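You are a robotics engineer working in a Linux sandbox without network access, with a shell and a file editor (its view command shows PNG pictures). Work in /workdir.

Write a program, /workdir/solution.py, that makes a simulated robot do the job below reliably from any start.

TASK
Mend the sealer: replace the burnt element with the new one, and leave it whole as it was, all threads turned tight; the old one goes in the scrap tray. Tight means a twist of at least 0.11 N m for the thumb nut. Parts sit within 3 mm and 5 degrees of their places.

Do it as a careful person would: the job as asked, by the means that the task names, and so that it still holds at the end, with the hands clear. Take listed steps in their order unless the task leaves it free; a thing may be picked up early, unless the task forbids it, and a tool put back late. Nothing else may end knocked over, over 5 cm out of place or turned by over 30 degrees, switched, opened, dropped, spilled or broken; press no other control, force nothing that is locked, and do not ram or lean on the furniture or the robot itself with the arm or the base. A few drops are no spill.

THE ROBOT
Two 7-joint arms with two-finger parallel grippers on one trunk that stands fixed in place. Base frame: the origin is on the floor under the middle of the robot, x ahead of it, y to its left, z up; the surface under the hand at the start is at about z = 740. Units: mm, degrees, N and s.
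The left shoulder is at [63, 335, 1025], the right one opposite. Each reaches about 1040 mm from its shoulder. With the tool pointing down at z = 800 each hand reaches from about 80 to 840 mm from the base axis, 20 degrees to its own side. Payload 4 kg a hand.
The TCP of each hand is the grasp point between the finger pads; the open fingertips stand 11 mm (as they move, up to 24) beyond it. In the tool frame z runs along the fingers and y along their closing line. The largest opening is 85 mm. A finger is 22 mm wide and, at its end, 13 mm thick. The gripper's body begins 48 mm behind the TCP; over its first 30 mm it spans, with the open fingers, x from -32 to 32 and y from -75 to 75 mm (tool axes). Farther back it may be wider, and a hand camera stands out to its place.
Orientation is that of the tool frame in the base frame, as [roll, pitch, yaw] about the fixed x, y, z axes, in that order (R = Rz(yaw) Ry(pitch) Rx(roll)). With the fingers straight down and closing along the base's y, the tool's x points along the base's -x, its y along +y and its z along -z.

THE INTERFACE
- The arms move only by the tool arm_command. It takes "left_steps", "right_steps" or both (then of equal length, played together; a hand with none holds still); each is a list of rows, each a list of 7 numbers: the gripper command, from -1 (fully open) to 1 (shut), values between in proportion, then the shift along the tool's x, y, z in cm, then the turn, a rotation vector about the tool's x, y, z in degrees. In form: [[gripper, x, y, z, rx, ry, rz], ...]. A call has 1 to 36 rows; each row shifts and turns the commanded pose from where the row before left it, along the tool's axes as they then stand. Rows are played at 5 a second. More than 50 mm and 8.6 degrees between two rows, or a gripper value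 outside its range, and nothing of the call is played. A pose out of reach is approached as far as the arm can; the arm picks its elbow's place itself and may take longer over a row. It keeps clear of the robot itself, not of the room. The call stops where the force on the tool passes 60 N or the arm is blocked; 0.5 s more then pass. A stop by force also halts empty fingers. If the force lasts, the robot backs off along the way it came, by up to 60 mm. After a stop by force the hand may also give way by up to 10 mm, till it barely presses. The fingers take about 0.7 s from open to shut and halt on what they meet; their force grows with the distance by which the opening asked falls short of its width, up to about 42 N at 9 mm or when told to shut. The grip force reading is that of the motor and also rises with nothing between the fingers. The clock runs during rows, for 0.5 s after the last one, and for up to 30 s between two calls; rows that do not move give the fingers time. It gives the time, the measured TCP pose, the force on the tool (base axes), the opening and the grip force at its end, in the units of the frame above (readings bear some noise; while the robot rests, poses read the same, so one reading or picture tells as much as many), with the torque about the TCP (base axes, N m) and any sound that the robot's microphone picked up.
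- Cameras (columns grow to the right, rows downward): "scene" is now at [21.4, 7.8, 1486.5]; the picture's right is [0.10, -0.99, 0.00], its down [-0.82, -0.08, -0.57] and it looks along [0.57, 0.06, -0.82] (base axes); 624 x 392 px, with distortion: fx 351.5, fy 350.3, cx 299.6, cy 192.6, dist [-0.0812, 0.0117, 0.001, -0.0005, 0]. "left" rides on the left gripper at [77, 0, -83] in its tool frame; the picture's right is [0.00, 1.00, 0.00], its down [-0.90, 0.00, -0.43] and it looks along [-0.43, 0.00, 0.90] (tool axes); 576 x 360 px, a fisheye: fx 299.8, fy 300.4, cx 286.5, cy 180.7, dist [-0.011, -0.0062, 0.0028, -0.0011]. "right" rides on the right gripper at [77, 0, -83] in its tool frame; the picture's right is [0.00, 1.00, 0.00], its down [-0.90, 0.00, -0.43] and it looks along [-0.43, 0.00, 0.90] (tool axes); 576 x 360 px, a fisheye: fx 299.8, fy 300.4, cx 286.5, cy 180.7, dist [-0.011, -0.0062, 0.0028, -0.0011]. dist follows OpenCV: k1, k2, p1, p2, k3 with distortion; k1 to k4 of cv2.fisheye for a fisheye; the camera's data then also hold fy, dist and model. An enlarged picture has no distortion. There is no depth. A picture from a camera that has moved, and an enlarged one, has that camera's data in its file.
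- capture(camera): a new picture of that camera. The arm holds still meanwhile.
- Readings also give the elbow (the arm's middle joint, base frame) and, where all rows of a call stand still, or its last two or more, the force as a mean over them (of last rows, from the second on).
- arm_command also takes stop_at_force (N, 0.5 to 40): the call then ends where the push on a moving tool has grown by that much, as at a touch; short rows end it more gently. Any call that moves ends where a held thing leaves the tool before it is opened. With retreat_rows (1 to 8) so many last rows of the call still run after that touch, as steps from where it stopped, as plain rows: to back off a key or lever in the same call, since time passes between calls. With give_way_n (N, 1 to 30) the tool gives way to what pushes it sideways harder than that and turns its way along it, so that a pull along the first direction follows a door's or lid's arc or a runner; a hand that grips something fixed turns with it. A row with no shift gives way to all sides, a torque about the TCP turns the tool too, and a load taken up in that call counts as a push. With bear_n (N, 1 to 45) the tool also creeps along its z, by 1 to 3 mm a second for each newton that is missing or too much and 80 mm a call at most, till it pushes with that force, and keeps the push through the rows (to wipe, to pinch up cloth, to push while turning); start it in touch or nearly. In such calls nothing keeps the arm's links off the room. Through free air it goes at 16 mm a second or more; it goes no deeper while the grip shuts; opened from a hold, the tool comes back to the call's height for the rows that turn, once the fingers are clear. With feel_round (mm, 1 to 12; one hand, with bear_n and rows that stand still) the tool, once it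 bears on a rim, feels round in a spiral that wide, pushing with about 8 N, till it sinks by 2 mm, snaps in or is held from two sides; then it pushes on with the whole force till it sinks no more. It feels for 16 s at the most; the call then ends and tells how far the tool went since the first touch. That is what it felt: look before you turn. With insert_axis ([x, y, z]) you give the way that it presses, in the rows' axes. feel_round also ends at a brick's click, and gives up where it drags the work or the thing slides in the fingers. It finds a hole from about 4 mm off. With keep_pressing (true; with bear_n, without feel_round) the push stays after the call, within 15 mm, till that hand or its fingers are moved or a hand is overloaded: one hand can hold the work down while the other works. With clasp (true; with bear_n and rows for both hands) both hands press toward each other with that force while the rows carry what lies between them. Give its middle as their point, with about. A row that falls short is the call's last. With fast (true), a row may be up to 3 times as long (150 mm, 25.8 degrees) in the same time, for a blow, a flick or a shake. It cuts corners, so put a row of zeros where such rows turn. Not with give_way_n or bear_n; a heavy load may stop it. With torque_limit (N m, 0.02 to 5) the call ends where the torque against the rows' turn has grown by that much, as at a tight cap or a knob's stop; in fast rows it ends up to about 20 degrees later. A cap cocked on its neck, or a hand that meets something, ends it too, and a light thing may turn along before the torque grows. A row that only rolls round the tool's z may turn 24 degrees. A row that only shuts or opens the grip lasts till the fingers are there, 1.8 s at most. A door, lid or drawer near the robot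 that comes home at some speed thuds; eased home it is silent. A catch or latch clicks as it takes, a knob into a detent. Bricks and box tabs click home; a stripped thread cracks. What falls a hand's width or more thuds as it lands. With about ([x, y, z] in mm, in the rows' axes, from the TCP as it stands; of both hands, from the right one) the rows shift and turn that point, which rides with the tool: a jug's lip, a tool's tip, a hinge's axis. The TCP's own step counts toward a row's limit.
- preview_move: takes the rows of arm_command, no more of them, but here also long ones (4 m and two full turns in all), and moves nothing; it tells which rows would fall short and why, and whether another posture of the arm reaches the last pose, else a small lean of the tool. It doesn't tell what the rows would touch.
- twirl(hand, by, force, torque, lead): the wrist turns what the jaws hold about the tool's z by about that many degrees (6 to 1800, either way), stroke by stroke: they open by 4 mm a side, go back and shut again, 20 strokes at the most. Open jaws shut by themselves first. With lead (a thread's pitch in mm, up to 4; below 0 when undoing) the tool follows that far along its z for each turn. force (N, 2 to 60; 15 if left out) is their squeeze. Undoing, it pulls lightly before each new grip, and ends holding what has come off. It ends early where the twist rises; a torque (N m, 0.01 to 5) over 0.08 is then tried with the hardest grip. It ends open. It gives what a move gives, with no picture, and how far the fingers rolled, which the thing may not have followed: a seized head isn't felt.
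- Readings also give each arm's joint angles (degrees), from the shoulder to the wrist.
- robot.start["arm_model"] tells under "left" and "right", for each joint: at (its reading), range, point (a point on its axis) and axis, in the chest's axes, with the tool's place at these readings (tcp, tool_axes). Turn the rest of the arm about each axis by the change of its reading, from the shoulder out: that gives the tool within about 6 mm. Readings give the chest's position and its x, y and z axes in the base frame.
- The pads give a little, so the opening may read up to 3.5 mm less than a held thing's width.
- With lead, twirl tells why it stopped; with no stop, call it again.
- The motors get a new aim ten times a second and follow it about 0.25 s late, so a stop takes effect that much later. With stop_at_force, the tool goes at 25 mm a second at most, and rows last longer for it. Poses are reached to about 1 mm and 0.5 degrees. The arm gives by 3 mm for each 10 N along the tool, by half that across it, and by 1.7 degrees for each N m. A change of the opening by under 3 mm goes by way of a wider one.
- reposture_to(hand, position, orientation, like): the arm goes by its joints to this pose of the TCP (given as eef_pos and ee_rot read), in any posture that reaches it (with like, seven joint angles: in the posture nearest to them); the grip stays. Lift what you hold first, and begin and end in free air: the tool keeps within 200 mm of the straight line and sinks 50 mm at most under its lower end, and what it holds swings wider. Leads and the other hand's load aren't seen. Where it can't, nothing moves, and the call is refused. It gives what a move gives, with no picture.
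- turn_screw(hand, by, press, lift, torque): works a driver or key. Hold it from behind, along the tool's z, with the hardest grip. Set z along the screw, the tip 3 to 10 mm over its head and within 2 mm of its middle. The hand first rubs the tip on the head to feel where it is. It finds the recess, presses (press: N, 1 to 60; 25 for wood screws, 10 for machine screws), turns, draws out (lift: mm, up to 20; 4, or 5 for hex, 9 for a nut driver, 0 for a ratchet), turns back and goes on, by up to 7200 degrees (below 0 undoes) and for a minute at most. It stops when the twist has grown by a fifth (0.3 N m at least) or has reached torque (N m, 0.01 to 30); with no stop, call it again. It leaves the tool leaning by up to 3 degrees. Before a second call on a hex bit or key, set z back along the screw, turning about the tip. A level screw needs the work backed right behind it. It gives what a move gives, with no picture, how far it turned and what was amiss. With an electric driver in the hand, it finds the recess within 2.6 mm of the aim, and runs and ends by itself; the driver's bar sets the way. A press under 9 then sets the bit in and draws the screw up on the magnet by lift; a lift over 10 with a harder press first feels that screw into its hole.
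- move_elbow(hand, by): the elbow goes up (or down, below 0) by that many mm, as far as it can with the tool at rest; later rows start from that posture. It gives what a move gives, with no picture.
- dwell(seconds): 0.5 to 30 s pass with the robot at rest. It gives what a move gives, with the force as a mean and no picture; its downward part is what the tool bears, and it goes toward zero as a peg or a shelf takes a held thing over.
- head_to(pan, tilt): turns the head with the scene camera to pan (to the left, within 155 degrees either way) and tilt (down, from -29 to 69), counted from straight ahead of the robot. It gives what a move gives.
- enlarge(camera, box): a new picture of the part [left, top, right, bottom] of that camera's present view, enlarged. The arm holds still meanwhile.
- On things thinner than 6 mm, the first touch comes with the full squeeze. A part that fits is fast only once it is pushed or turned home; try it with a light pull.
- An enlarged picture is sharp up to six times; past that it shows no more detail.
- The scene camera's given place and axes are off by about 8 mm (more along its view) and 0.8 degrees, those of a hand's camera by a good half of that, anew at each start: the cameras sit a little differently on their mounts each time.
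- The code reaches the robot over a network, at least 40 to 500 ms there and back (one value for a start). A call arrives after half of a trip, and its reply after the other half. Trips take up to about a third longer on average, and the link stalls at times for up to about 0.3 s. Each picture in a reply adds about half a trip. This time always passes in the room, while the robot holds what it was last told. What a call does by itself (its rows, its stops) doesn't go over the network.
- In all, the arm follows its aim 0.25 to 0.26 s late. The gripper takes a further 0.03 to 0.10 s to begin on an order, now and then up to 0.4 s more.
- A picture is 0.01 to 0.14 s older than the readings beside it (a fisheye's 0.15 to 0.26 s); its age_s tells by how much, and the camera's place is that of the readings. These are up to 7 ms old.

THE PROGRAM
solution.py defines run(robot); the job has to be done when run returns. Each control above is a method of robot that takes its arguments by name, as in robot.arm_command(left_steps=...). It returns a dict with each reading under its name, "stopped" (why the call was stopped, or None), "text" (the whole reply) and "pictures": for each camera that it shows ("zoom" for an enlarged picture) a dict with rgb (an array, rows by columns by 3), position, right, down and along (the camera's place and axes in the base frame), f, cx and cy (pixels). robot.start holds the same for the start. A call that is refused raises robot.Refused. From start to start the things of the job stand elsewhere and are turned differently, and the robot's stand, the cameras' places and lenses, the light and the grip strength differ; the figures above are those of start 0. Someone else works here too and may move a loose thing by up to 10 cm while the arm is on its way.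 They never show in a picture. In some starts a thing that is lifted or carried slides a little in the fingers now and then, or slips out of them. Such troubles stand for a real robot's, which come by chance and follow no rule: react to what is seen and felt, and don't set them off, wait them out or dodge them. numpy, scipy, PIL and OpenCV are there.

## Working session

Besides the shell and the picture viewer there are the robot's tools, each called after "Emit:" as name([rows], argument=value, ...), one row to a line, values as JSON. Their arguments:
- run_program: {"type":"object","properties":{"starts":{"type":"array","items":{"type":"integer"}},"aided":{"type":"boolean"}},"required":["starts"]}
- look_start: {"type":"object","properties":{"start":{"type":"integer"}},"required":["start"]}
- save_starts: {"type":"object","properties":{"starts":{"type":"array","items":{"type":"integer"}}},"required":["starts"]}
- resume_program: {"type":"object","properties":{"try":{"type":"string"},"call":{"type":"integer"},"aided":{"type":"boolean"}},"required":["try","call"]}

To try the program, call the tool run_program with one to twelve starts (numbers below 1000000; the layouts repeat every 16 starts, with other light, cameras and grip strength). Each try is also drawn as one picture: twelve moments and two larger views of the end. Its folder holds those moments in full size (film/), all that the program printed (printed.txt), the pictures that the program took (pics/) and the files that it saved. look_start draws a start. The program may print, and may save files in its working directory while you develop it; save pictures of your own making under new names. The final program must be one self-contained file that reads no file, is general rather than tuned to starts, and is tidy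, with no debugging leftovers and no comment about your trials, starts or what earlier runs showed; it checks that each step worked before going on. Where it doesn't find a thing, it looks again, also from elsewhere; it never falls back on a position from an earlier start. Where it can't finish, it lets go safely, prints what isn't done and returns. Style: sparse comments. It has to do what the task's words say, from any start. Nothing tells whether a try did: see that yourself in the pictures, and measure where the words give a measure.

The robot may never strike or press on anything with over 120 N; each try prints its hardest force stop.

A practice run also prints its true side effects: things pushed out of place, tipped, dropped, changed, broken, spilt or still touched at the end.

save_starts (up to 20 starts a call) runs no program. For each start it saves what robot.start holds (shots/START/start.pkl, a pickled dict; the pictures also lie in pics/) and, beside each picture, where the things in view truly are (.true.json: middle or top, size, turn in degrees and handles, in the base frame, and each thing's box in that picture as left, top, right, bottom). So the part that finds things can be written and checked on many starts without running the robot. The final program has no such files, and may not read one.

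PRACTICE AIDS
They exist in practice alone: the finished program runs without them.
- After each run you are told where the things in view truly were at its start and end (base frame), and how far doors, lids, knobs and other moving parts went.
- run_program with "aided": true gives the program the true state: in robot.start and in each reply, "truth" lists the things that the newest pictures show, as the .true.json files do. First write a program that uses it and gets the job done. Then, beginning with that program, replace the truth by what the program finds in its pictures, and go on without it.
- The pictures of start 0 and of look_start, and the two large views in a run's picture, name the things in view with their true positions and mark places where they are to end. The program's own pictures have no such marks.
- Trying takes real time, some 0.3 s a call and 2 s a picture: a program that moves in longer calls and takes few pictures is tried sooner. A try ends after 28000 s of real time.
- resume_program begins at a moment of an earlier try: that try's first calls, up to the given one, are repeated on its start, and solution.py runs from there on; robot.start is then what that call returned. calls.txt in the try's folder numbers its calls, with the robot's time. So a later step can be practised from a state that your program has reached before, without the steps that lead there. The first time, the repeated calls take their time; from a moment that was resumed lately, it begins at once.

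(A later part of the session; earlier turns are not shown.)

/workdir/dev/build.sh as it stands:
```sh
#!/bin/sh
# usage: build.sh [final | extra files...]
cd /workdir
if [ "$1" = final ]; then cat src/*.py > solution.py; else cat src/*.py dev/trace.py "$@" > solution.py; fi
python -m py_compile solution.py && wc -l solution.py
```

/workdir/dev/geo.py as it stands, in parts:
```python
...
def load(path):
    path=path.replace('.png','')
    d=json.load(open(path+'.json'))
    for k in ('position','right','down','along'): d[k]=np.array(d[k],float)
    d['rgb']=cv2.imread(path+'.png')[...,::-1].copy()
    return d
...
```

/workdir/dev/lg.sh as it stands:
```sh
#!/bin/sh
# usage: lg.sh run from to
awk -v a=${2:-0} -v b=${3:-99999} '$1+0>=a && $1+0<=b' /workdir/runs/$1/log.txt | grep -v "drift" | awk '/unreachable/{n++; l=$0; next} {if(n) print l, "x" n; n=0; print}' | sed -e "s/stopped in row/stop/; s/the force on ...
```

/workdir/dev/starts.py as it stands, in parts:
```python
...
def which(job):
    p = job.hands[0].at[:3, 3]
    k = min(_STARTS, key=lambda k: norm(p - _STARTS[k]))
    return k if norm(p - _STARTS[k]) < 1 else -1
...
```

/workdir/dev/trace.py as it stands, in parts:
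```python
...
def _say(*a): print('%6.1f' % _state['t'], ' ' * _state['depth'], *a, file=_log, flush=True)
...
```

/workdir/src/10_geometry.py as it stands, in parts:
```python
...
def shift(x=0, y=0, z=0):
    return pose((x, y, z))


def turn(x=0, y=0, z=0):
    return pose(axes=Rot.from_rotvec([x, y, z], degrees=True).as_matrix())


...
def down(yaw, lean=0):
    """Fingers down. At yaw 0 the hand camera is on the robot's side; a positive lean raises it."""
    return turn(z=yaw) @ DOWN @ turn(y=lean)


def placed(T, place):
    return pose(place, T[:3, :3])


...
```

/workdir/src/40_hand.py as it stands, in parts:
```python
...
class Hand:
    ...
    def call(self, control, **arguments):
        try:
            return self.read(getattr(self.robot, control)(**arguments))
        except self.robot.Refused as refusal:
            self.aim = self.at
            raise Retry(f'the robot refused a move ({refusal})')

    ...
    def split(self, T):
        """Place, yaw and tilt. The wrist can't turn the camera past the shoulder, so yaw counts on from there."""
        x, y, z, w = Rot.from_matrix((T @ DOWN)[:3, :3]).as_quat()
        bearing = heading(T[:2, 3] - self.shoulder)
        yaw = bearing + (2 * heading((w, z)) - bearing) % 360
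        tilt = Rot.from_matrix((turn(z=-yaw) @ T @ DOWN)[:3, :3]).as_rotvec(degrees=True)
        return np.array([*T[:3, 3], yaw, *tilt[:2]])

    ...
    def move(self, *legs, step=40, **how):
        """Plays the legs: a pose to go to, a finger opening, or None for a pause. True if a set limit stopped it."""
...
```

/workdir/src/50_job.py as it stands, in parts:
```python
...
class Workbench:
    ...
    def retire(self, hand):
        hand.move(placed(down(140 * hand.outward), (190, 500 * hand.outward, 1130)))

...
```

Emit:
run_program(starts=[0,4,2,12,3,8,1,5,7,14], aided=true)

```text
start 0: the program ran to its end; ended at 1472 s after 699 calls; force stops 0; side effects: none; picture: runs/015_start0/film.png
truly, at the start (base frame, mm): new element middle [385.0, 175.0, 756.0], turned -90.0 degrees; element cover middle [572.0, -10.0, 805.0], turned -90.0 degrees; thumb nut middle [584.0, 94.0, 818.0], turned -90.0 degrees; cover clip middle [559.0, 40.0, 810.0], turned -90.0 degrees; thumb nut middle [584.0, -114.0, 818.0], turned -90.0 degrees; cover clip middle [559.0, -60.0, 810.0], turned -90.0 degrees; burnt element middle [584.0, -10.0, 808.0], turned -90.0 degrees; scrap tray top [385.0, -155.0, 744.0], turned -90.0 degrees; scrap tray middle [385.0, -155.0, 752.0], turned -90.0 degrees
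truly, at the end (base frame, mm): new element middle [583.0, -10.0, 808.0], turned -90.0 degrees; element cover middle [572.0, -11.0, 805.0], turned -90.0 degrees; thumb nut middle [584.0, 94.0, 818.0], turned 176.0 degrees; cover clip middle [559.0, 40.0, 810.0], turned -90.0 degrees; thumb nut middle [584.0, -114.0, 818.0], turned -123.0 degrees; cover clip middle [559.0, -60.0, 810.0], turned 80.0 degrees; burnt element middle [382.0, -155.0, 746.0], turned -91.0 degrees; scrap tray top [384.0, -155.0, 744.0], turned -90.0 degrees; hardboard flange middle [425.0, 490.0, 761.0], turned -90.0 degrees
1008 check_grip the thumb nut slid in the fingers
1322 seize the cover clip is not where it was
The sealer is mended.

start 4: the program ran to its end; ended at 1287 s after 650 calls; force stops 0; side effects: none; picture: runs/015_start4/film.png
truly, at the start (base frame, mm): new element middle [435.0, 75.0, 756.0], turned -90.0 degrees; element cover middle [622.0, -110.0, 805.0], turned -90.0 degrees; thumb nut middle [634.0, -6.0, 818.0], turned -90.0 degrees; cover clip middle [609.0, -60.0, 810.0], turned -90.0 degrees; thumb nut middle [634.0, -214.0, 818.0], turned -90.0 degrees; cover clip middle [609.0, -160.0, 810.0], turned -90.0 degrees; burnt element middle [634.0, -110.0, 808.0], turned -90.0 degrees; scrap tray top [435.0, -255.0, 744.0], turned -90.0 degrees
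truly, at the end (base frame, mm): new element middle [634.0, -110.0, 808.0], turned -90.0 degrees; element cover middle [622.0, -111.0, 805.0], turned -90.0 degrees; thumb nut middle [634.0, -6.0, 818.0], turned -86.0 degrees; cover clip middle [609.0, -60.0, 810.0], turned -90.0 degrees; thumb nut middle [634.0, -214.0, 818.0], turned -74.0 degrees; cover clip middle [609.0, -160.0, 810.0], turned -90.0 degrees; burnt element middle [433.0, -258.0, 746.0], turned -90.0 degrees; scrap tray top [435.0, -255.0, 744.0], turned -90.0 degrees
The sealer is mended.

start 2: the program ran to its end; ended at 174 s after 96 calls; force stops 0; side effects: none; picture: runs/015_start2/film.png
truly, at the start (base frame, mm): new element middle [285.0, 125.0, 756.0], turned -90.0 degrees; element cover middle [472.0, -60.0, 805.0], turned -90.0 degrees; thumb nut middle [484.0, 44.0, 818.0], turned -90.0 degrees; cover clip middle [459.0, -10.0, 810.0], turned -90.0 degrees; thumb nut middle [484.0, -164.0, 818.0], turned -90.0 degrees; cover clip middle [459.0, -110.0, 810.0], turned -90.0 degrees; burnt element middle [484.0, -60.0, 808.0], turned -90.0 degrees; scrap tray top [285.0, -205.0, 744.0], turned -90.0 degrees; scrap tray middle [285.0, -205.0, 752.0], turned -90.0 degrees
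truly, at the end (base frame, mm): new element middle [365.0, 0.0, 742.0], turned -90.0 degrees; element cover middle [472.0, -60.0, 805.0], turned -90.0 degrees; thumb nut middle [484.0, 44.0, 818.0], turned -90.0 degrees; cover clip middle [459.0, -10.0, 810.0], turned -90.0 degrees; thumb nut middle [484.0, -164.0, 818.0], turned -90.0 degrees; cover clip middle [459.0, -110.0, 810.0], turned -90.0 degrees; burnt element middle [484.0, -60.0, 808.0], turned -90.0 degrees; scrap tray top [285.0, -205.0, 744.0], turned -90.0 degrees; hardboard flange middle [325.0, 440.0, 761.0], turned -90.0 degrees; chopstick bundle middle [374.0, -458.0, 752.0], turned -89.0 degrees; chopstick bundle middle [383.0, -514.0, 752.0], turned -91.0 degrees; chopstick bundle middle [374.0, -574.0, 752.0], turned -90.0 degrees; chopstick bundle middle [385.0, -628.0, 752.0], turned -91.0 degrees
no spill
no spill

start 12: the program ran to its end; ended at 307 s after 150 calls; force stops 0; side effects: none; picture: runs/015_start12/film.png
truly, at the start (base frame, mm): new element middle [435.0, 175.0, 756.0], turned -90.0 degrees; element cover middle [622.0, -10.0, 805.0], turned -90.0 degrees; thumb nut middle [634.0, 94.0, 818.0], turned -90.0 degrees; cover clip middle [609.0, 40.0, 810.0], turned -90.0 degrees; thumb nut middle [634.0, -114.0, 818.0], turned -90.0 degrees; cover clip middle [609.0, -60.0, 810.0], turned -90.0 degrees; burnt element middle [634.0, -10.0, 808.0], turned -90.0 degrees; scrap tray top [435.0, -155.0, 744.0], turned -90.0 degrees; scrap tray middle [435.0, -155.0, 752.0], turned -90.0 degrees
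truly, at the end (base frame, mm): new element middle [398.0, 81.0, 745.0], turned 135.0 degrees; element cover middle [622.0, -10.0, 805.0], turned -90.0 degrees; thumb nut middle [634.0, 94.0, 818.0], turned -90.0 degrees; cover clip middle [609.0, 40.0, 810.0], turned -90.0 degrees; thumb nut middle [634.0, -114.0, 818.0], turned -90.0 degrees; cover clip middle [609.0, -60.0, 810.0], turned -90.0 degrees; burnt element middle [634.0, -10.0, 808.0], turned -90.0 degrees; scrap tray top [435.0, -155.0, 744.0], turned -90.0 degrees; scrap tray middle [435.0, -155.0, 752.0], turned -90.0 degrees; leaflet middle [791.0, -44.0, 873.0], turned -83.0 degrees
no spill
250 move_aside no way to take hold of the new element
254 move_aside no way to take hold of the new element
258 move_aside no way to take hold of the new element
275 move_aside no way to take hold of the new element
280 move_aside no way to take hold of the new element
284 move_aside no way to take hold of the new element
301 move_aside no way to take hold of the new element
305 move_aside no way to take hold of the new element
CRASH GiveUp('no way to take hold of the new element')

start 3: the program ran to its end; ended at 507 s after 262 calls; force stops 0; side effects: none; picture: runs/015_start3/film.png
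truly, at the start (base frame, mm): new element middle [435.0, 225.0, 756.0], turned -90.0 degrees; element cover middle [622.0, 40.0, 805.0], turned -90.0 degrees; thumb nut middle [634.0, 144.0, 818.0], turned -90.0 degrees; cover clip middle [609.0, 90.0, 810.0], turned -90.0 degrees; thumb nut middle [634.0, -64.0, 818.0], turned -90.0 degrees; cover clip middle [609.0, -10.0, 810.0], turned -90.0 degrees; burnt element middle [634.0, 40.0, 808.0], turned -90.0 degrees; scrap tray top [435.0, -105.0, 744.0], turned -90.0 degrees; scrap tray middle [435.0, -105.0, 752.0], turned -90.0 degrees
truly, at the end (base frame, mm): new element middle [435.0, 226.0, 756.0], turned -90.0 degrees; element cover middle [473.0, 74.0, 751.0], turned -1.0 degrees; thumb nut middle [634.0, 144.0, 818.0], turned -90.0 degrees; cover clip middle [519.0, 85.0, 749.0], turned -88.0 degrees; thumb nut middle [634.0, -64.0, 818.0], turned -90.0 degrees; cover clip middle [523.0, -10.0, 749.0], turned -90.0 degrees; burnt element middle [634.0, 40.0, 808.0], turned -90.0 degrees; scrap tray top [432.0, -106.0, 744.0], turned -89.0 degrees; scrap tray middle [432.0, -106.0, 752.0], turned -89.0 degrees; leaflet middle [789.0, -42.0, 873.0], turned -86.0 degrees
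315 move_aside no way to take hold of the cover
342 move_aside no way to take hold of the cover
369 move_aside no way to take hold of the cover
396 move_aside no way to take hold of the cover
423 move_aside no way to take hold of the cover
450 move_aside no way to take hold of the cover
478 move_aside no way to take hold of the cover
505 move_aside no way to take hold of the cover
CRASH GiveUp('no way to take hold of the cover')

start 8: the program ran to its end; ended at 786 s after 384 calls; force stops 0; side effects: none; picture: runs/015_start8/film.png
truly, at the start (base frame, mm): new element middle [335.0, 125.0, 756.0], turned -90.0 degrees; element cover middle [522.0, -60.0, 805.0], turned -90.0 degrees; thumb nut middle [534.0, 44.0, 818.0], turned -90.0 degrees; cover clip middle [509.0, -10.0, 810.0], turned -90.0 degrees; thumb nut middle [534.0, -164.0, 818.0], turned -90.0 degrees; cover clip middle [509.0, -110.0, 810.0], turned -90.0 degrees; burnt element middle [534.0, -60.0, 808.0], turned -90.0 degrees; scrap tray top [335.0, -205.0, 744.0], turned -90.0 degrees; scrap tray middle [335.0, -205.0, 752.0], turned -90.0 degrees
truly, at the end (base frame, mm): new element middle [335.0, 125.0, 756.0], turned -90.0 degrees; element cover middle [478.0, 281.0, 747.0], turned -90.0 degrees; thumb nut middle [534.0, 44.0, 818.0], turned -90.0 degrees; cover clip middle [424.0, -10.0, 749.0], turned -90.0 degrees; thumb nut middle [534.0, -164.0, 818.0], turned -90.0 degrees; cover clip middle [415.0, -118.0, 749.0], turned -55.0 degrees; burnt element middle [534.0, -60.0, 808.0], turned -90.0 degrees; scrap tray top [335.0, -205.0, 744.0], turned -90.0 degrees; scrap tray middle [335.0, -205.0, 752.0], turned -90.0 degrees; hardboard flange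 middle [375.0, 440.0, 761.0], turned -90.0 degrees; leaflet middle [688.0, -113.0, 873.0], turned -87.0 degrees
no spill
306 turn_over the other hand does not reach the cover
373 turn_over no way to hand the cover over
478 turn_over no way to hand the cover over
565 turn_over no way to hand the cover over
650 move_aside no way to take hold of the cover
693 move_aside no way to take hold of the cover
738 move_aside no way to take hold of the cover
784 move_aside no way to take hold of the cover
CRASH GiveUp('no way to take hold of the cover')

start 1: the program ran to its end; ended at 1578 s after 692 calls; force stops 0; side effects: none; picture: runs/015_start1/film.png
truly, at the start (base frame, mm): new element middle [285.0, 125.0, 756.0], turned -90.0 degrees; element cover middle [472.0, -60.0, 805.0], turned -90.0 degrees; thumb nut middle [484.0, 44.0, 818.0], turned -90.0 degrees; cover clip middle [459.0, -10.0, 810.0], turned -90.0 degrees; thumb nut middle [484.0, -164.0, 818.0], turned -90.0 degrees; cover clip middle [459.0, -110.0, 810.0], turned -90.0 degrees; burnt element middle [484.0, -60.0, 808.0], turned -90.0 degrees; scrap tray top [285.0, -205.0, 744.0], turned -90.0 degrees; scrap tray middle [285.0, -205.0, 752.0], turned -90.0 degrees; leaflet middle [674.0, -72.0, 873.0], turned -99.0 degrees
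truly, at the end (base frame, mm): new element middle [485.0, -60.0, 808.0], turned -90.0 degrees; element cover middle [472.0, -61.0, 805.0], turned -90.0 degrees; thumb nut middle [484.0, 44.0, 818.0], turned -78.0 degrees; cover clip middle [459.0, -10.0, 810.0], turned -90.0 degrees; thumb nut middle [484.0, -164.0, 818.0], turned 74.0 degrees; cover clip middle [459.0, -110.0, 810.0], turned -90.0 degrees; burnt element middle [283.0, -206.0, 746.0], turned 90.0 degrees; scrap tray top [285.0, -205.0, 744.0], turned -90.0 degrees; hardboard flange middle [325.0, 440.0, 761.0], turned -90.0 degrees; chopstick bundle middle [374.0, -458.0, 752.0], turned -89.0 degrees; chopstick bundle middle [383.0, -514.0, 752.0], turned -91.0 degrees; chopstick bundle middle [374.0, -574.0, 752.0], turned -90.0 degrees; chopstick bundle middle [385.0, -628.0, 752.0], turned -91.0 degrees
inject cover
238 put_down the cover slipped out
inject thumb nut
1098 fetch the thumb nut slipped out
1197 start_thread the nut does not catch the thread
The sealer is mended.

start 5: the program ran to its end; ended at 1444 s after 662 calls; force stops 0; side effects: none; picture: runs/015_start5/film.png
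truly, at the start (base frame, mm): new element middle [435.0, 225.0, 756.0], turned -90.0 degrees; element cover middle [622.0, 40.0, 805.0], turned -90.0 degrees; thumb nut middle [634.0, 144.0, 818.0], turned -90.0 degrees; cover clip middle [609.0, 90.0, 810.0], turned -90.0 degrees; thumb nut middle [634.0, -64.0, 818.0], turned -90.0 degrees; cover clip middle [609.0, -10.0, 810.0], turned -90.0 degrees; burnt element middle [634.0, 40.0, 808.0], turned -90.0 degrees; scrap tray top [435.0, -105.0, 744.0], turned -90.0 degrees; scrap tray middle [435.0, -105.0, 752.0], turned -90.0 degrees; chopstick bundle middle [524.0, -358.0, 752.0], turned -89.0 degrees
truly, at the end (base frame, mm): new element middle [634.0, 39.0, 808.0], turned -90.0 degrees; element cover middle [622.0, 39.0, 805.0], turned -90.0 degrees; thumb nut middle [634.0, 144.0, 818.0], turned -123.0 degrees; cover clip middle [609.0, 90.0, 810.0], turned -90.0 degrees; thumb nut middle [634.0, -64.0, 818.0], turned -29.0 degrees; cover clip middle [609.0, -10.0, 810.0], turned -90.0 degrees; burnt element middle [433.0, -107.0, 746.0], turned -90.0 degrees; scrap tray top [435.0, -105.0, 744.0], turned -90.0 degrees
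inject thumb nut
409 put_down the thumb nut slipped out
inject new element
710 fetch the new element slipped out
inject new element
760 fetch the new element slipped out
The sealer is mended.

start 7: the program ran to its end; ended at 1814 s after 687 calls; force stops 0; side effects: strip nut a on the floor; picture: runs/015_start7/film.png
truly, at the start (base frame, mm): new element middle [435.0, 125.0, 756.0], turned -90.0 degrees; element cover middle [622.0, -60.0, 805.0], turned -90.0 degrees; thumb nut middle [634.0, 44.0, 818.0], turned -90.0 degrees; cover clip middle [609.0, -10.0, 810.0], turned -90.0 degrees; thumb nut middle [634.0, -164.0, 818.0], turned -90.0 degrees; cover clip middle [609.0, -110.0, 810.0], turned -90.0 degrees; burnt element middle [634.0, -60.0, 808.0], turned -90.0 degrees; scrap tray top [435.0, -205.0, 744.0], turned -90.0 degrees
truly, at the end (base frame, mm): new element middle [433.0, 125.0, 756.0], turned -91.0 degrees; element cover middle [573.0, -321.0, 747.0], turned -90.0 degrees; cover clip middle [525.0, -10.0, 749.0], turned -90.0 degrees; thumb nut middle [522.0, -171.0, 747.0], turned -22.0 degrees; cover clip middle [524.0, -111.0, 749.0], turned -90.0 degrees; burnt element middle [634.0, -60.0, 808.0], turned -90.0 degrees; scrap tray top [435.0, -205.0, 744.0], turned -90.0 degrees
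inject thumb nut
412 put_down the thumb nut slipped out
inject thumb nut
666 put_down the thumb nut slipped out
857 park the thumb nut was not found
1018 park the thumb nut was not found
1170 park the thumb nut was not found
1370 park the thumb nut was not found
1516 park the thumb nut was not found
1664 park the thumb nut was not found
1801 park the thumb nut was not found
Stopped: the thumb nut was not found. Not done: take off a nut; put the burnt element in the tray; lay in the new element; tighten a nut; tighten a nut; put on the cover; press on a clip; press on a clip; check the sealer.

start 14: the program ran to its end; ended at 1297 s after 774 calls; force stops 0; side effects: none; picture: runs/015_start14/film.png
truly, at the start (base frame, mm): new element middle [385.0, 275.0, 756.0], turned -90.0 degrees; element cover middle [572.0, 90.0, 805.0], turned -90.0 degrees; thumb nut middle [584.0, 194.0, 818.0], turned -90.0 degrees; cover clip middle [559.0, 140.0, 810.0], turned -90.0 degrees; thumb nut middle [584.0, -14.0, 818.0], turned -90.0 degrees; cover clip middle [559.0, 40.0, 810.0], turned -90.0 degrees; burnt element middle [584.0, 90.0, 808.0], turned -90.0 degrees; scrap tray top [385.0, -55.0, 744.0], turned -90.0 degrees; scrap tray middle [385.0, -55.0, 752.0], turned -90.0 degrees; chopstick bundle middle [474.0, -308.0, 752.0], turned -89.0 degrees
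truly, at the end (base frame, mm): new element middle [385.0, 275.0, 756.0], turned -90.0 degrees; element cover middle [465.0, 248.0, 747.0], turned 90.0 degrees; thumb nut middle [425.0, 140.0, 747.0], turned -130.0 degrees; cover clip middle [473.0, 138.0, 749.0], turned -90.0 degrees; thumb nut middle [474.0, 101.0, 747.0], turned -67.0 degrees; cover clip middle [475.0, 50.0, 749.0], turned -90.0 degrees; burnt element middle [474.0, 491.0, 742.0], turned 0.0 degrees; scrap tray top [385.0, -55.0, 744.0], turned -90.0 degrees; clear pack middle [435.0, -650.0, 818.0], turned -90.0 degrees; hardboard flange middle [425.0, 590.0, 761.0], turned -90.0 degrees
257 unscrew no way to the nut
265 unscrew no way to the nut
272 unscrew no way to the nut
697 over_tray no way to the scrap tray
701 put_down no room to set the burnt element down
742 put_down no room to set the burnt element down
835 over_tray no way to the scrap tray
839 put_down no room to set the burnt element down
871 put_down no room to set the burnt element down
959 over_tray no way to the scrap tray
964 put_down no room to set the burnt element down
1070 over_tray no way to the scrap tray
1129 over_tray no way to the scrap tray
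1177 over_tray no way to the scrap tray
1225 over_tray no way to the scrap tray
1274 over_tray no way to the scrap tray
Stopped: no way to the scrap tray. Not done: put the burnt element in the tray; lay in the new element; tighten a nut; tighten a nut; put on the cover; press on a clip; press on a clip; check the sealer.
```

```bash
cd /workdir; dev/lg.sh 015_start14 240 300; echo ...; dev/lg.sh 015_start14 640 760; echo; dev/lg.sh 015_start7 395 700 | grep -v " fit "
```

```text
 244.3 v27 best (<-130.0 157.7 6.6 y-180.2 z2.0@-178> 0.76) flat 0.68 other 0.71 true cover [10.9 0.6 1. ] tilt 0
 244.3 inspect -> <-130.0 157.7 6.5 y-180.5 z0.0@180>
 244.3 park nut-104 L 
 244.3 move_aside nut-104 L 
 244.3 survey L 
 257.4 unscrew nut-104 L 
 257.4 stroke nut-104 -> (<0.0 -104.0 96.2 y45.0 z180.0@0> <0.0 -104.0 96.2 y-225.0 z180.0@0> 90)
 257.4 unreachable <0.0 -104.0 96.2 y45.0 z180.0@0> x9
 257.4 !! unscrew no way to the nut
 257.4 recover L 
 263.0 park nut-104 L 
 263.0 move_aside nut-104 L 
 263.0 survey L 
 264.6 unscrew nut-104 L 
 264.6 stroke nut-104 -> (<0.0 -104.0 96.2 y45.0 z180.0@0> <0.0 -104.0 96.2 y-225.0 z180.0@0> 90)
 264.6 unreachable <0.0 -104.0 96.2 y45.0 z180.0@0> x9
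 264.6 !! unscrew no way to the nut
 264.6 recover L 
 269.8 park nut-104 L 
 269.8 move_aside nut-104 L 
 269.8 survey L 
 271.5 unscrew nut-104 L 
 271.5 stroke nut-104 -> (<0.0 -104.0 96.2 y45.0 z180.0@0> <0.0 -104.0 96.2 y-225.0 z180.0@0> 90)
 271.5 unreachable <0.0 -104.0 96.2 y45.0 z180.0@0> x9
 271.5 !! unscrew no way to the nut
 271.5 recover L 
 276.8 park nut-104 L 
 276.8 move_aside nut-104 L 
 276.8 change_hands L 
 288.6 survey R 
 290.0 unscrew nut-104 R 
 290.0 stroke nut-104 -> (<0.0 -104.0 96.2 y57.0 z180.0@0> <0.0 -104.0 96.2 y-213.0 z180.0@0> 90)
...
 656.0 lift nut+104 L j103,64,81
 657.8 put_down False L 
 661.2 lower <-160.1 50.2 25.7 y-270.0 z179.6@0> L 
 664.9 ~ <-159.6 51.0 26.4 y90.0 z179.9@-45> [-0.3 0.5 0.9] tz 0.02 gap 18.7 ['stop 7 : force
 664.9 let_go L j102,77,72
 666.8 inspect nut+104 <-159.6 50.8 8.2 y45.1 z0.3@18> L 
 670.9 v38 best (<-159.8 50.1 8.0 y45.1 z2.1@118> 0.64) flat 0.63 other 0.36 true nut [ 0.6 0.2 -0.4] tilt 0
 670.9 inspect -> <-159.8 50.2 7.8 y45.1 z0.0@141>
 670.9 scrap element L 
 670.9 survey L 
 685.6 seize element <0.0 -26.0 90.8 y90.0 z180.0@0> L 
 685.6 fit (<-0.2 -0.1 68.0 y-0.1 z0.0@0> 0.72) 
 685.6 fit (<-0.2 -0.1 68.0 y-0.1 z0.0@0> 0.72) 
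 695.2 lift element L j102,69,84
 697.1 over_tray L 
 697.1 unreachable <-199.7 -120.5 23.4 y-89.7 z179.9@45> x5
 697.1 !! over_tray no way to the scrap tray
 697.1 recover L 
 701.0 put_down L 
 701.0 unreachable <-99.9 -245.7 19.4 y-270.0 z179.9@-135> x34
 701.0 !! put_down no room to set the burnt element down
 739.8 ~ <2.5 -25.7 149.8 y-269.5 z179.6@-90> [-0.6 -0.1 0.4] tz 0.00 gap 14.0 ['left hand out of reach, approached as far as the arm can: row 6 (row 6: joint 1 at its en
 741.8 put_down L 
 741.8 unreachable <-89.9 -235.7 19.4 y-270.0 z179.9@-135> x33
 741.8 !! put_down no room to set the burnt element down

 406.6 lift nut-104 R j-11,10,63
 408.5 put_down False R 
 408.5 INJECT
 411.8 !! put_down the thumb nut slipped out
 411.8 recover R 
 413.1 park nut-104 R 
 413.1 survey R 
 421.6 inspect nut-104 <-1.5 -103.2 84.4 y69.6 z0.0@0> R 
 429.5 v32 best (<-0.5 -104.4 83.2 y0.1 z0.9@-72> 0.67) flat 0.66 other 0.36 true nut [ 0.4 0.7 -0.9] tilt 0
 429.5 inspect -> <-0.5 -104.5 83.2 y-0.0 z0.0@105>
 429.5 move_aside nut-104 R 
 429.5 survey R 
 439.9 unscrew nut-104 R 
 439.9 stroke nut-104 -> (<0.0 -104.0 96.2 y45.0 z180.0@0> <0.0 -104.0 96.2 y-225.0 z180.0@0> 90)
 452.3 seize nut-104 <0.0 -104.0 101.9 y45.0 z180.0@0> R 
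 466.9 lift nut-104 R j-56,48,75
 468.8 put_down False R 
 472.0 lower <-110.6 -110.0 26.3 y-180.0 z179.9@180> R 
 475.8 ~ <-110.2 -110.9 27.0 y-180.2 z179.9@90> [-0.4 0.6 -0.7] tz 0.01 gap 17.6 ['stop 7 : force
 475.8 let_go R j-59,61,60
 477.9 inspect nut-104 <-109.6 -110.9 8.2 y-225.2 z0.1@-135> R 
 482.3 v36 best (<-112.6 -110.8 7.6 y0.1 z3.5@167> 0.66) flat 0.63 other 0.39 true nut [ 0.4 -0.1 -0.2] tilt 0
 482.3 inspect -> <-112.7 -110.7 7.6 y-0.0 z0.0@-117>
 482.3 park nut+104 R 
 482.3 move_aside nut+104 R 
 482.3 change_hands R 
 505.2 survey L 
 506.8 unscrew nut+104 L 
 506.8 stroke nut+104 -> (<0.0 104.0 96.2 y45.0 z180.0@0> <0.0 104.0 96.2 y-225.0 z180.0@0> 90)
 511.4 seize nut+104 <0.0 104.0 96.2 y45.0 z180.0@0> L 
 660.2 lift nut+104 L j15,-13,71
 662.1 put_down False L 
 662.1 INJECT
 666.0 ~ <-79.7 100.4 148.0 y-193.0 z179.9@-58> [-0.2 -0. -0. ] tz 0.01 gap 0.3 ['heard: thud, thud']
 666.0 !! put_down the thumb nut slipped out
 666.0 recover L 
 667.3 park nut+104 L 
 667.3 survey L 
 679.8 inspect nut+104 <1.0 528.8 7.1 y-7.7 z0.0@0> L 
 694.4 v42 best (<-6.4 531.2 6.0 y-119.8 z92.3@-120> 0.19) flat 0.18 other 0.18 true bush [4.8 9.4 1.1] tilt 0
 694.4 inspect nut+104 <203.2 77.8 7.6 y-22.8 z0.0@0> L 
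 694.4 change_hands L 
```

```bash
cd /workdir && for r in 0 4 1 5 14 8; do echo "== $r"; grep -E " (lift|let_go|change_hands|reposture) " runs/015_start$r/log.txt | awk '{if($2=="change_hands")printf "| "; else if($2=="reposture") printf "REP "; else printf "%s%s ", $(NF-1), $NF}' | cut -c1-700; echo; done; grep -h "joint 1" runs/015_start14/log.txt | head -2; dev/lg.sh 015_start14 195 245 | grep -v " fit "
```

```text
== 0
| Lj-21,18,59 Lj-19,21,42 | Rj-4,3,56 Rj-3,4,39 Rj49,-43,72 Rj45,-47,49 Rj-8,7,59 Rj-17,21,37 | Lj17,-14,61 Lj4,-4,37 Lj9,-8,67 Lj10,-10,56 Lj5,-6,25 Lj8,-8,66 Lj20,-22,39 Lj1,-1,58 | Rj-59,61,58 Rj1,-2,40 Rj-42,45,51 Rj13,-11,58 Rj10,-11,38 Rj13,-8,60 Rj-51,52,60 Rj-14,12,57 Rj-12,12,48 Rj-11,10,65 

== 4
| | Rj14,-12,64 Rj12,-13,46 Rj2,-2,57 Rj-1,1,39 Rj48,-42,72 Rj46,-46,54 Rj-12,10,61 Rj-21,24,38 Rj-11,10,74 Rj-22,24,51 Rj-7,6,62 Rj-5,7,24 Rj-4,3,45 Rj-3,5,62 Rj-22,23,51 Rj22,-19,74 Rj-5,6,37 Rj19,-17,60 Rj16,-16,44 Rj18,-13,60 Rj-4,4,39 Rj-4,3,57 Rj-2,3,45 Rj-2,2,63 

== 1
| Lj-23,20,52 Lj-18,22,36 Lj-22,20,62 Lj-20,21,47 | Rj3,-3,47 Rj-17,13,46 Rj-64,70,53 Rj-11,10,58 Rj-18,21,40 Rj-5,5,46 Rj-38,66,24 Rj-2,3,38 Rj-4,2,43 Rj-21,25,41 Rj16,-14,58 Rj-9,14,22 Rj-7,11,22 Rj-7,11,22 Rj10,-7,44 Rj10,-14,23 Rj12,-8,46 Rj-8,11,25 Rj-11,9,43 Rj-8,10,33 Rj-10,9,49 

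== 5
| Lj-4,4,61 Lj-4,4,42 Lj-5,5,68 Lj-4,5,49 | Rj19,-18,77 Rj17,-18,46 Rj-12,10,68 | Lj24,-20,66 Lj31,-33,45 Lj14,-13,71 Lj13,-14,54 Lj8,-11,28 Lj-5,6,27 Lj-6,7,28 Lj-6,6,70 Lj11,-12,40 Lj-21,18,63 | Rj-60,61,65 Rj8,-7,67 Rj5,-5,44 Rj8,-5,76 | Lj-32,33,56 Lj-34,30,72 Lj-32,34,48 Lj-35,31,66 

== 14
| Lj96,72,85 Lj100,77,76 Lj102,84,77 Lj96,96,85 Lj115,58,74 Lj143,45,36 | Rj-12,11,65 Rj3,-3,54 | Lj103,64,81 Lj102,77,72 Lj102,69,84 Lj95,74,90 Lj98,67,89 Lj102,68,85 Lj107,58,82 Lj128,59,48 Lj136,52,42 Lj134,51,47 Lj135,50,46 Lj136,51,45 Lj127,58,50 Lj126,58,53 Lj134,51,48 Lj134,52,46 Lj128,57,50 Lj127,57,52 

== 8
| | Rj-53,47,61 Rj-47,53,45 Rj-51,45,66 Rj-48,51,52 Rj15,-13,54 Rj13,-16,31 Rj14,-18,31 Rj-44,46,29 Rj-68,69,62 Rj-19,24,31 Rj-58,58,68 Rj-59,58,70 Rj-22,28,30 Rj-20,26,30 Rj-59,58,69 | Lj26,-32,32 Lj25,-31,32 | | | | | | | 

 739.8   ~ <2.5 -25.7 149.8 y-269.5 z179.6@-90> [-0.6 -0.1  0.4] tz 0.00 gap 14.0 ['left hand out of reach, approached as far as the arm can: row 6 (row 6: joint 1 at its end']
 909.5   ~ <0.3 -24.1 158.8 y90.0 z173.8@-153> [-0.4 -0.2 -0.6] tz 0.02 gap 13.7 ['left hand out of reach, approached as far as the arm can: row 1 (row 1: joint 1 at its end']
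 205.2 seize cover <-0.5 0.0 87.2 y90.0 z180.0@0> L 
 215.6 lift cover L j115,58,74
 217.5 put_down False L 
 217.5 unreachable <-99.8 -239.5 29.1 y-90.0 z179.6@-166> x14
 234.1 lower <-129.8 160.5 29.1 y-90.0 z179.6@-166> L 
 237.8 ~ <-130.4 159.1 28.9 y-90.2 z179.9@-135> [-0.1 0.1 0.9] tz 0.00 gap 23.0 ['stop 7 : force
 237.8 let_go L j143,45,36
 239.6 inspect cover <-130.5 158.6 7.3 y-180.2 z0.3@180> L 
 244.3 v27 best (<-130.0 157.7 6.6 y-180.2 z2.0@-178> 0.76) flat 0.68 other 0.71 true cover [10.9 0.6 1. ] tilt 0
 244.3 inspect -> <-130.0 157.7 6.5 y-180.5 z0.0@180>
 244.3 park nut-104 L 
 244.3 move_aside nut-104 L 
 244.3 survey L 
```

```bash
cd /workdir && dev/lg.sh 015_start12 100 260 | grep -v " fit "; echo; dev/lg.sh 015_start3 225 320 | grep -v " fit "; echo;  dev/lg.sh 015_start8 180 400 | grep -v " fit "; dev/lg.sh 015_start2 95 140 | grep -v " fit "
```

```text
 104.0 v15 best (<-200.5 183.6 15.5 y-0.0 z3.0@-5> 0.70) flat 0.70 other 0.40 true element [-0.2 0.2 0.8] tilt 0
 104.0 inspect -> <-200.4 183.6 15.8 y-0.0 z0.0@1>
 110.7 seize element <-200.4 157.6 38.6 y90.0 z180.0@180> L 
 119.3 lift element L j-19,23,32
 121.3 put_down L 
 125.6 lower <-120.1 63.9 20.0 y89.8 z179.6@-104> L 
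 129.4 ~ <-119.8 63.9 24.5 y89.8 z179.6@-104> [0.5 0.1 0.3] tz -0.04 gap 14.0 ['stop 6 : force
 129.4 let_go L j-20,21,45
 131.5 park element L 
 131.5 inspect element <-119.8 90.0 6.5 y-0.1 z0.0@28> L 
 137.2 v18 best (<-119.6 89.5 2.2 y-0.7 z2.8@-180> 0.68) flat 0.67 other 0.66 true element [-0.4 -0.1 -0. ] tilt 0
 137.2 inspect -> <-119.7 89.5 2.2 y-0.7 z0.0@-180>
 143.5 seize element <-120.0 63.5 25.0 y89.3 z180.0@-1> L 
 148.2 ~ <-120.7 63.6 23.8 y89.5 z179.7@-91> [-1.3 0.5 0.7] tz 0.01 gap 29.5 ['stop 7 : force
 152.3 lift element L j-20,22,46
 165.2 SPILT
 165.2 park element L 
 165.2 survey L 
 172.4 reposture [63.3, 28.7, 35.8, 77.7, 163.4, -78.5, -27.3]
 191.3 change_hands L 
 205.7 inspect element <-34.7 -40.8 68.8 y-1.1 z0.1@-91> R 
 212.7 v22 best (<-29.6 -42.4 71.8 y-0.0 z6.8@-180> 0.15) flat 0.12 other 0.15 true clip [ 4.3 -7.6 -1.7] tilt 0
 235.4 inspect element <-235.1 91.6 4.2 y44.1 z0.2@-46> R 
 243.0 v27 best (<-236.0 91.4 4.9 y44.6 z22.5@-135> 0.78) flat 0.50 other 0.47 true element [-0.3 -0.4 0.2] tilt 23
 243.0 inspect -> <-236.0 91.4 4.9 y44.6 z22.5@-135>
 243.0 move_aside element R 
 243.0 survey R 
 250.1 !! move_aside no way to take hold of the new element
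 250.1 recover R 
 252.3 park element R 
 252.3 move_aside element R 
 252.3 survey R 
 254.3 !! move_aside no way to take hold of the new element
 254.3 recover R 
 256.5 park element R 
 256.5 move_aside element R 
 256.5 survey R 
 258.5 !! move_aside no way to take hold of the new element
 258.5 recover R 

 228.7 inspect cover <-186.2 34.0 7.0 y-101.1 z0.1@169> L 
 236.6 v27 best (<-185.2 34.6 10.0 y-101.9 z2.1@-163> 0.73) flat 0.57 other 0.70 true cover [ 2.4 11.4 1.1] tilt 2
 236.6 inspect -> <-185.2 34.6 10.0 y-101.9 z2.1@-163>
 247.2 seize cover <-186.0 34.4 31.6 y-191.9 z177.9@17> L 
 260.1 lift cover L j28,-30,37
 272.5 SPILT
 272.5 park cover L 
 272.5 survey L 
 278.2 reposture [69.4, 28.0, 51.6, 84.3, 157.9, -78.3, -16.9]
 289.6 inspect cover <-163.7 20.6 4.0 y-90.9 z1.5@-1> L 
 296.9 v31 best (<-162.4 21.7 -0.5 y-89.9 z85.1@90> 0.56) flat 0.46 other 0.52 true cover [ 1.5 12.2 12.5] tilt 175
 296.9 inspect -> <-161.5 21.2 -0.1 y-90.1 z0.0@75>
 296.9 lay_on cover L 
 296.9 fetch cover L 
 296.9 move_aside cover L 
 296.9 change_hands L 
 313.1 survey R 
 314.6 !! move_aside no way to take hold of the cover
 314.6 recover R 
 316.7 lay_on cover R 
 316.7 fetch cover R 
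 316.7 change_hands R 

 180.8 ~ <-109.7 50.3 27.5 y-0.3 z180.0@90> [ 0.9 -0.1 0.9] tz 0.02 gap 15.9 ['stop 7 : force
 180.8 let_go R j-48,51,52
 182.7 inspect clip+50 <-109.9 50.3 8.6 y-0.2 z0.0@90> R 
 186.8 v23 best (<-110.8 49.9 10.5 y-0.2 z0.8@35> 0.67) flat 0.67 other 0.46 true clip [ 0.3 -0.2 -1.1] tilt 0
 186.8 inspect -> <-110.8 49.9 10.7 y-0.2 z0.0@-137>
 201.8 seize cover <-0.5 -0.2 86.8 y89.8 z180.0@0> R 
 212.3 lift cover R j15,-13,54
 214.2 unreachable <-130.5 -21.8 111.2 y-180.2 z80.2@90> x2
 214.2 put_down R 
 220.4 lower <-50.1 -260.5 29.6 y-270.0 z179.8@0> R 
 224.3 ~ <-48.8 -260.9 28.9 y-269.8 z179.8@0> [ 1.2 -0.1 1.3] tz -0.02 gap 22.8 ['stop 8 : force
 224.3 let_go R j13,-16,31
 226.2 park cover R 
 226.2 inspect cover <-48.8 -260.4 6.8 y0.2 z0.0@22> R 
 230.8 v26 best (<-48.7 -260.8 5.4 y0.1 z3.4@1> 0.72) flat 0.66 other 0.60 true cover [-11.7 -0.2 2. ] tilt 0
 230.8 inspect -> <-49.2 -260.9 6.5 y-0.1 z0.0@151>
 237.1 seize cover <-49.2 -260.9 28.2 y89.9 z180.0@180> R 
 244.6 lift cover R j14,-18,31
 255.6 SPILT
 255.6 park cover R 
 255.6 survey R 
 263.0 ~ <-204.8 -10.3 318.1 y-0.2 z179.7@-0> [-0.1 0.2 0. ] tz 0.01 gap 85.2 ['heard: thud']
 263.0 inspect cover <-179.7 -35.4 13.4 y-33.9 z0.2@-124> R 
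 273.7 v30 best (<-184.5 -34.4 28.8 y-212.3 z171.0@88> 0.66) flat 0.29 other 0.43 true cover [-9.7 6.8 1.6] tilt 171
 273.7 inspect -> <-184.5 -34.4 28.8 y-212.3 z171.0@88>
 273.7 turn_over cover R 
 273.7 survey R 
 288.6 seize cover <-178.5 -6.6 55.2 y-121.7 z171.0@88> R 
 299.4 lift cover R j-44,46,29
 305.6 check_grip R 
 305.6 v34 grip [-0. 0.3 -1.5] [-0.4 -0.2 0.3] q 0.67 true cover [ 0.8 0.6 12.1] tilt 90
 305.6 unreachable <-200.3 20.4 140.2 y-209.8 z89.3@-90> x9
 305.6 !! turn_over the other hand does not reach the cover
 305.6 recover R 
 317.5 put_down R 
 323.7 lower <-61.7 -230.7 27.7 y-89.8 z179.4@169> R 
 327.4 ~ <-61.4 -230.2 28.9 y-89.6 z179.5@-158> [-0.4 -0.1 1.3] tz 0.04 gap 46.4 ['stop 7 : force
 327.4 let_go R j-68,69,62
 329.3 park cover R 
 329.3 inspect cover <-49.6 -259.5 8.9 y-179.8 z179.7@-80> R 
 338.4 v35 best (<-49.7 -259.1 7.2 y-179.8 z178.6@-146> 0.69) flat 0.64 other 0.62 true cover [-11.7 0. 0.2] tilt 180
 338.4 inspect -> <-49.7 -259.1 6.6 y-180.0 z180.0@33>
 338.4 turn_over cover R 
 338.4 survey R 
 362.6 seize cover <-61.2 -289.1 28.3 y90.0 z180.0@180> R 
 371.5 lift cover R j-19,24,31
 373.4 unreachable <-179.5 -21.8 128.5 y-236.0 z90.1@90> x8
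 373.4 !! turn_over no way to hand the cover over
 373.4 recover R 
 382.1 put_down R 
 389.7 lower <-118.5 190.5 29.3 y-90.1 z179.8@63> R 
 393.6 ~ <-116.6 191.0 28.2 y-90.4 z179.8@90> [ 0.1 -0.4 0.7] tz 0.02 gap 46.5 ['stop 8 : force
 393.6 let_go R j-58,58,68
 395.5 park cover R 
 395.5 inspect cover <-128.3 160.6 6.4 y-0.2 z179.9@180> R 
 97.8 v15 best (<-200.1 184.4 17.1 y-0.0 z1.2@156> 0.72) flat 0.68 other 0.65 true element [-0. -0.2 -0.6] tilt 0
 97.8 inspect -> <-200.2 184.1 16.7 y-0.1 z0.0@-52>
 103.8 seize element <-200.3 158.1 39.5 y89.9 z180.0@-0> L 
 111.2 lift element L j-20,32,21
 113.1 put_down L 
 116.7 lower <-120.1 34.0 18.8 y89.9 z179.8@63> L 
 119.8 ~ <-120.5 34.0 24.7 y89.9 z179.8@63> [0.4 0.1 0.1] tz -0.01 gap 14.2 ['stop 5 : force
 119.8 let_go L j-23,28,38
 121.8 park element L 
 121.8 inspect element <-120.4 60.0 7.9 y-0.0 z0.0@-57> L 
 126.7 v18 best (<-120.4 59.4 2.5 y-0.4 z4.6@178> 0.73) flat 0.69 other 0.72 true element [-0.2 0.2 -0. ] tilt 0
 126.7 inspect -> <-120.6 59.2 2.2 y-0.4 z0.0@-1>
 132.7 seize element <-120.8 33.2 25.0 y89.6 z180.0@180> L 
 136.7 ~ <-120.6 32.8 24.0 y89.9 z179.9@45> [-0.6 0.5 -0.5] tz 0.03 gap 30.7 ['stop 7 : force
```

```bash
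cd /workdir && python -c "
import pickle
for i in range(16):
    s=pickle.load(open(f'shots/{i}/start.pkl','rb')); print(i,[round(x) for x in s['left_joint angles']],[round(x) for x in s['right_joint angles']], s['left_eef_pos'])
"
cat > dev/sc2.py <<'E'
def MAIN(job):
    k = which(job)
    R, L = job.hands
    J = lambda h: ' '.join('%d' % j for j in h.joints)
    x, y = {3: (464, 90), 12: (464, -110), 5: (314, -110), 15: (314, 90)}[k]
    for h in (L, R): job.retire(h); _say('retired', h.side, J(h))
    for yawR, yawL in ((0, 180), (180, 0)):
        try:
            for h, yaw in ((R, yawR), (L, yawL)):
                p = np.array([x + (30 if yaw else -30), y + (h is L) * 90 - 19 * (h is R), 880])
                h.move(placed(down(0), (x - 35, y + 130 * h.outward, 1060)), None); _say('over', h.side, J(h))
                T = placed(down(yaw), p + [0, 0, 50] + np.array([0, 100, 0]) * (h is L)); h.move(T, None); _say('plumb', yaw, J(h))
                for a in (30, 60, 90):
                    T = placed(turn(x=-h.outward * a) @ down(yaw), p + [0, 0, 50 * (1 - a / 90)] + np.array([0, 100, 0]) * (h is L) * (1 - a / 90))
                    h.move(T, None); j = J(h)
                    h.call('move_elbow', hand=h.side, by=200); _say('tilt', a, j, '->', J(h))
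            L.move(L.aim @ shift(z=71), None, step=10); _say('met', L.at[:3, 3], R.at[:3, 3], J(L))
            L.move(L.aim @ shift(z=-71), None, step=10)
            for h, yaw in ((L, yawL), (R, yawR)):
                p = h.aim[:3, 3] + np.array([0, 100, 0]) * (h is L)
                for a in (60, 30, 0):
                    h.move(placed(turn(x=-h.outward * a) @ down(yaw), p), None); j = J(h)
                    h.call('move_elbow', hand=h.side, by=200); _say('untilt', a, j, '->', J(h))
                h.move(placed(down(0), (x - 35, y + 130 * h.outward, 1060)), None)
                job.retire(h); _say('retired', h.side, J(h))
        except Retry as e:
            _say('FAIL', e, h.side, J(h), [l for l in h.text.split('\n') if 'reach' in l]); return
E
dev/build.sh dev/starts.py dev/sc2.py
```

```text
0 [32, 7, -3, 73, 0, 100, 145] [36, 8, 0, 79, 0, 93, 144] [354.4, 125.9, 1187.7]
1 [35, 10, -2, 69, 0, 102, 143] [-21, 17, -58, 81, 15, 90, 144] [362.0, 101.9, 1192.5]
2 [1, 16, -34, 76, 9, 90, 146] [27, 0, -2, 81, 0, 98, 151] [433.2, 154.3, 1120.8]
3 [8, 10, -17, 78, 3, 92, 156] [32, 6, -3, 75, 0, 98, 146] [418.4, 190.8, 1141.5]
4 [40, 14, -1, 68, 0, 98, 138] [63, -7, 33, 76, 4, 109, 151] [372.2, 54.6, 1166.5]
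5 [49, -5, 21, 82, 2, 102, 152] [0, 16, -35, 77, 9, 90, 146] [313.1, 209.2, 1201.1]
6 [-33, 28, -85, 82, 28, 95, 131] [15, 20, -23, 70, 8, 92, 143] [413.7, 200.9, 1120.9]
7 [36, 6, 2, 80, 0, 94, 146] [31, 5, -2, 71, 0, 104, 147] [353.9, 127.3, 1158.7]
8 [36, 11, -3, 66, 1, 102, 141] [-42, 9, -65, 83, 8, 94, 158] [365.4, 89.6, 1196.1]
9 [36, 11, -4, 72, 1, 96, 141] [-7, 14, -40, 73, 9, 96, 149] [366.9, 83.9, 1162.9]
10 [29, 4, -4, 79, 0, 96, 147] [-6, 14, -38, 75, 8, 94, 150] [348.1, 142.7, 1168.9]
11 [14, 21, -26, 69, 9, 92, 142] [-16, 14, -49, 77, 11, 94, 148] [448.2, 102.4, 1120.8]
12 [-2, 12, -31, 74, 6, 95, 153] [-4, 14, -37, 73, 8, 95, 149] [418.0, 191.2, 1157.3]
13 [26, 10, -14, 77, 2, 93, 140] [33, 6, 0, 72, 0, 103, 147] [363.1, 98.1, 1148.2]
14 [28, 5, 36, 84, -3, 92, -172] [27, 24, -12, 63, 5, 93, 142] [413.6, 352.4, 1144.6]
15 [30, 2, 0, 74, 0, 105, 150] [18, 5, -16, 80, 1, 95, 146] [333.9, 173.3, 1215.5]
1683 solution.py
```

Emit:
run_program(starts=[3,12,5,15])

```text
start 3: the program ran to its end; ended at 159 s after 70 calls; force stops 0; side effects: none; picture: runs/016_start3/film.png
truly, at the start (base frame, mm): new element middle [435.0, 225.0, 756.0], turned -90.0 degrees; element cover middle [622.0, 40.0, 805.0], turned -90.0 degrees; thumb nut middle [634.0, 144.0, 818.0], turned -90.0 degrees; cover clip middle [609.0, 90.0, 810.0], turned -90.0 degrees; thumb nut middle [634.0, -64.0, 818.0], turned -90.0 degrees; cover clip middle [609.0, -10.0, 810.0], turned -90.0 degrees; burnt element middle [634.0, 40.0, 808.0], turned -90.0 degrees; scrap tray top [435.0, -105.0, 744.0], turned -90.0 degrees; scrap tray middle [435.0, -105.0, 752.0], turned -90.0 degrees
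truly, at the end (base frame, mm): new element middle [435.0, 225.0, 756.0], turned -90.0 degrees; element cover middle [622.0, 40.0, 805.0], turned -90.0 degrees; thumb nut middle [634.0, 144.0, 818.0], turned -90.0 degrees; cover clip middle [609.0, 90.0, 810.0], turned -90.0 degrees; thumb nut middle [634.0, -64.0, 818.0], turned -90.0 degrees; cover clip middle [609.0, -10.0, 810.0], turned -90.0 degrees; burnt element middle [634.0, 40.0, 808.0], turned -90.0 degrees; scrap tray top [435.0, -105.0, 744.0], turned -90.0 degrees

start 12: the program ran to its end; ended at 170 s after 70 calls; force stops 0; side effects: none; picture: runs/016_start12/film.png
truly, at the start (base frame, mm): new element middle [435.0, 175.0, 756.0], turned -90.0 degrees; element cover middle [622.0, -10.0, 805.0], turned -90.0 degrees; thumb nut middle [634.0, 94.0, 818.0], turned -90.0 degrees; cover clip middle [609.0, 40.0, 810.0], turned -90.0 degrees; thumb nut middle [634.0, -114.0, 818.0], turned -90.0 degrees; cover clip middle [609.0, -60.0, 810.0], turned -90.0 degrees; burnt element middle [634.0, -10.0, 808.0], turned -90.0 degrees; scrap tray top [435.0, -155.0, 744.0], turned -90.0 degrees; scrap tray middle [435.0, -155.0, 752.0], turned -90.0 degrees
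truly, at the end (base frame, mm): new element middle [435.0, 175.0, 756.0], turned -90.0 degrees; element cover middle [622.0, -10.0, 805.0], turned -90.0 degrees; thumb nut middle [634.0, 94.0, 818.0], turned -90.0 degrees; cover clip middle [609.0, 40.0, 810.0], turned -90.0 degrees; thumb nut middle [634.0, -114.0, 818.0], turned -90.0 degrees; cover clip middle [609.0, -60.0, 810.0], turned -90.0 degrees; burnt element middle [634.0, -10.0, 808.0], turned -90.0 degrees; scrap tray top [435.0, -155.0, 744.0], turned -90.0 degrees

start 5: the program ran to its end; ended at 129 s after 51 calls; force stops 0; side effects: none; picture: runs/016_start5/film.png
truly, at the start (base frame, mm): new element middle [435.0, 225.0, 756.0], turned -90.0 degrees; element cover middle [622.0, 40.0, 805.0], turned -90.0 degrees; thumb nut middle [634.0, 144.0, 818.0], turned -90.0 degrees; cover clip middle [609.0, 90.0, 810.0], turned -90.0 degrees; thumb nut middle [634.0, -64.0, 818.0], turned -90.0 degrees; cover clip middle [609.0, -10.0, 810.0], turned -90.0 degrees; burnt element middle [634.0, 40.0, 808.0], turned -90.0 degrees; scrap tray top [435.0, -105.0, 744.0], turned -90.0 degrees; scrap tray middle [435.0, -105.0, 752.0], turned -90.0 degrees; chopstick bundle middle [524.0, -358.0, 752.0], turned -89.0 degrees
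truly, at the end (base frame, mm): new element middle [435.0, 225.0, 756.0], turned -90.0 degrees; element cover middle [622.0, 40.0, 805.0], turned -90.0 degrees; thumb nut middle [634.0, 144.0, 818.0], turned -90.0 degrees; cover clip middle [609.0, 90.0, 810.0], turned -90.0 degrees; thumb nut middle [634.0, -64.0, 818.0], turned -90.0 degrees; cover clip middle [609.0, -10.0, 810.0], turned -90.0 degrees; burnt element middle [634.0, 40.0, 808.0], turned -90.0 degrees; scrap tray top [435.0, -105.0, 744.0], turned -90.0 degrees; scrap tray middle [435.0, -105.0, 752.0], turned -90.0 degrees; chopstick bundle middle [524.0, -358.0, 752.0], turned -89.0 degrees; chopstick bundle middle [533.0, -414.0, 752.0], turned -91.0 degrees; chopstick bundle middle [524.0, -474.0, 752.0], turned -90.0 degrees

start 15: the program ran to its end; ended at 168 s after 70 calls; force stops 0; side effects: none; picture: runs/016_start15/film.png
truly, at the start (base frame, mm): new element middle [435.0, 225.0, 756.0], turned -90.0 degrees; element cover middle [622.0, 40.0, 805.0], turned -90.0 degrees; thumb nut middle [634.0, 144.0, 818.0], turned -90.0 degrees; cover clip middle [609.0, 90.0, 810.0], turned -90.0 degrees; thumb nut middle [634.0, -64.0, 818.0], turned -90.0 degrees; cover clip middle [609.0, -10.0, 810.0], turned -90.0 degrees; burnt element middle [634.0, 40.0, 808.0], turned -90.0 degrees; scrap tray top [435.0, -105.0, 744.0], turned -90.0 degrees; scrap tray middle [435.0, -105.0, 752.0], turned -90.0 degrees
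truly, at the end (base frame, mm): new element middle [435.0, 225.0, 756.0], turned -90.0 degrees; element cover middle [622.0, 40.0, 805.0], turned -90.0 degrees; thumb nut middle [634.0, 144.0, 818.0], turned -90.0 degrees; cover clip middle [609.0, 90.0, 810.0], turned -90.0 degrees; thumb nut middle [634.0, -64.0, 818.0], turned -90.0 degrees; cover clip middle [609.0, -10.0, 810.0], turned -90.0 degrees; burnt element middle [634.0, 40.0, 808.0], turned -90.0 degrees; scrap tray top [435.0, -105.0, 744.0], turned -90.0 degrees
```

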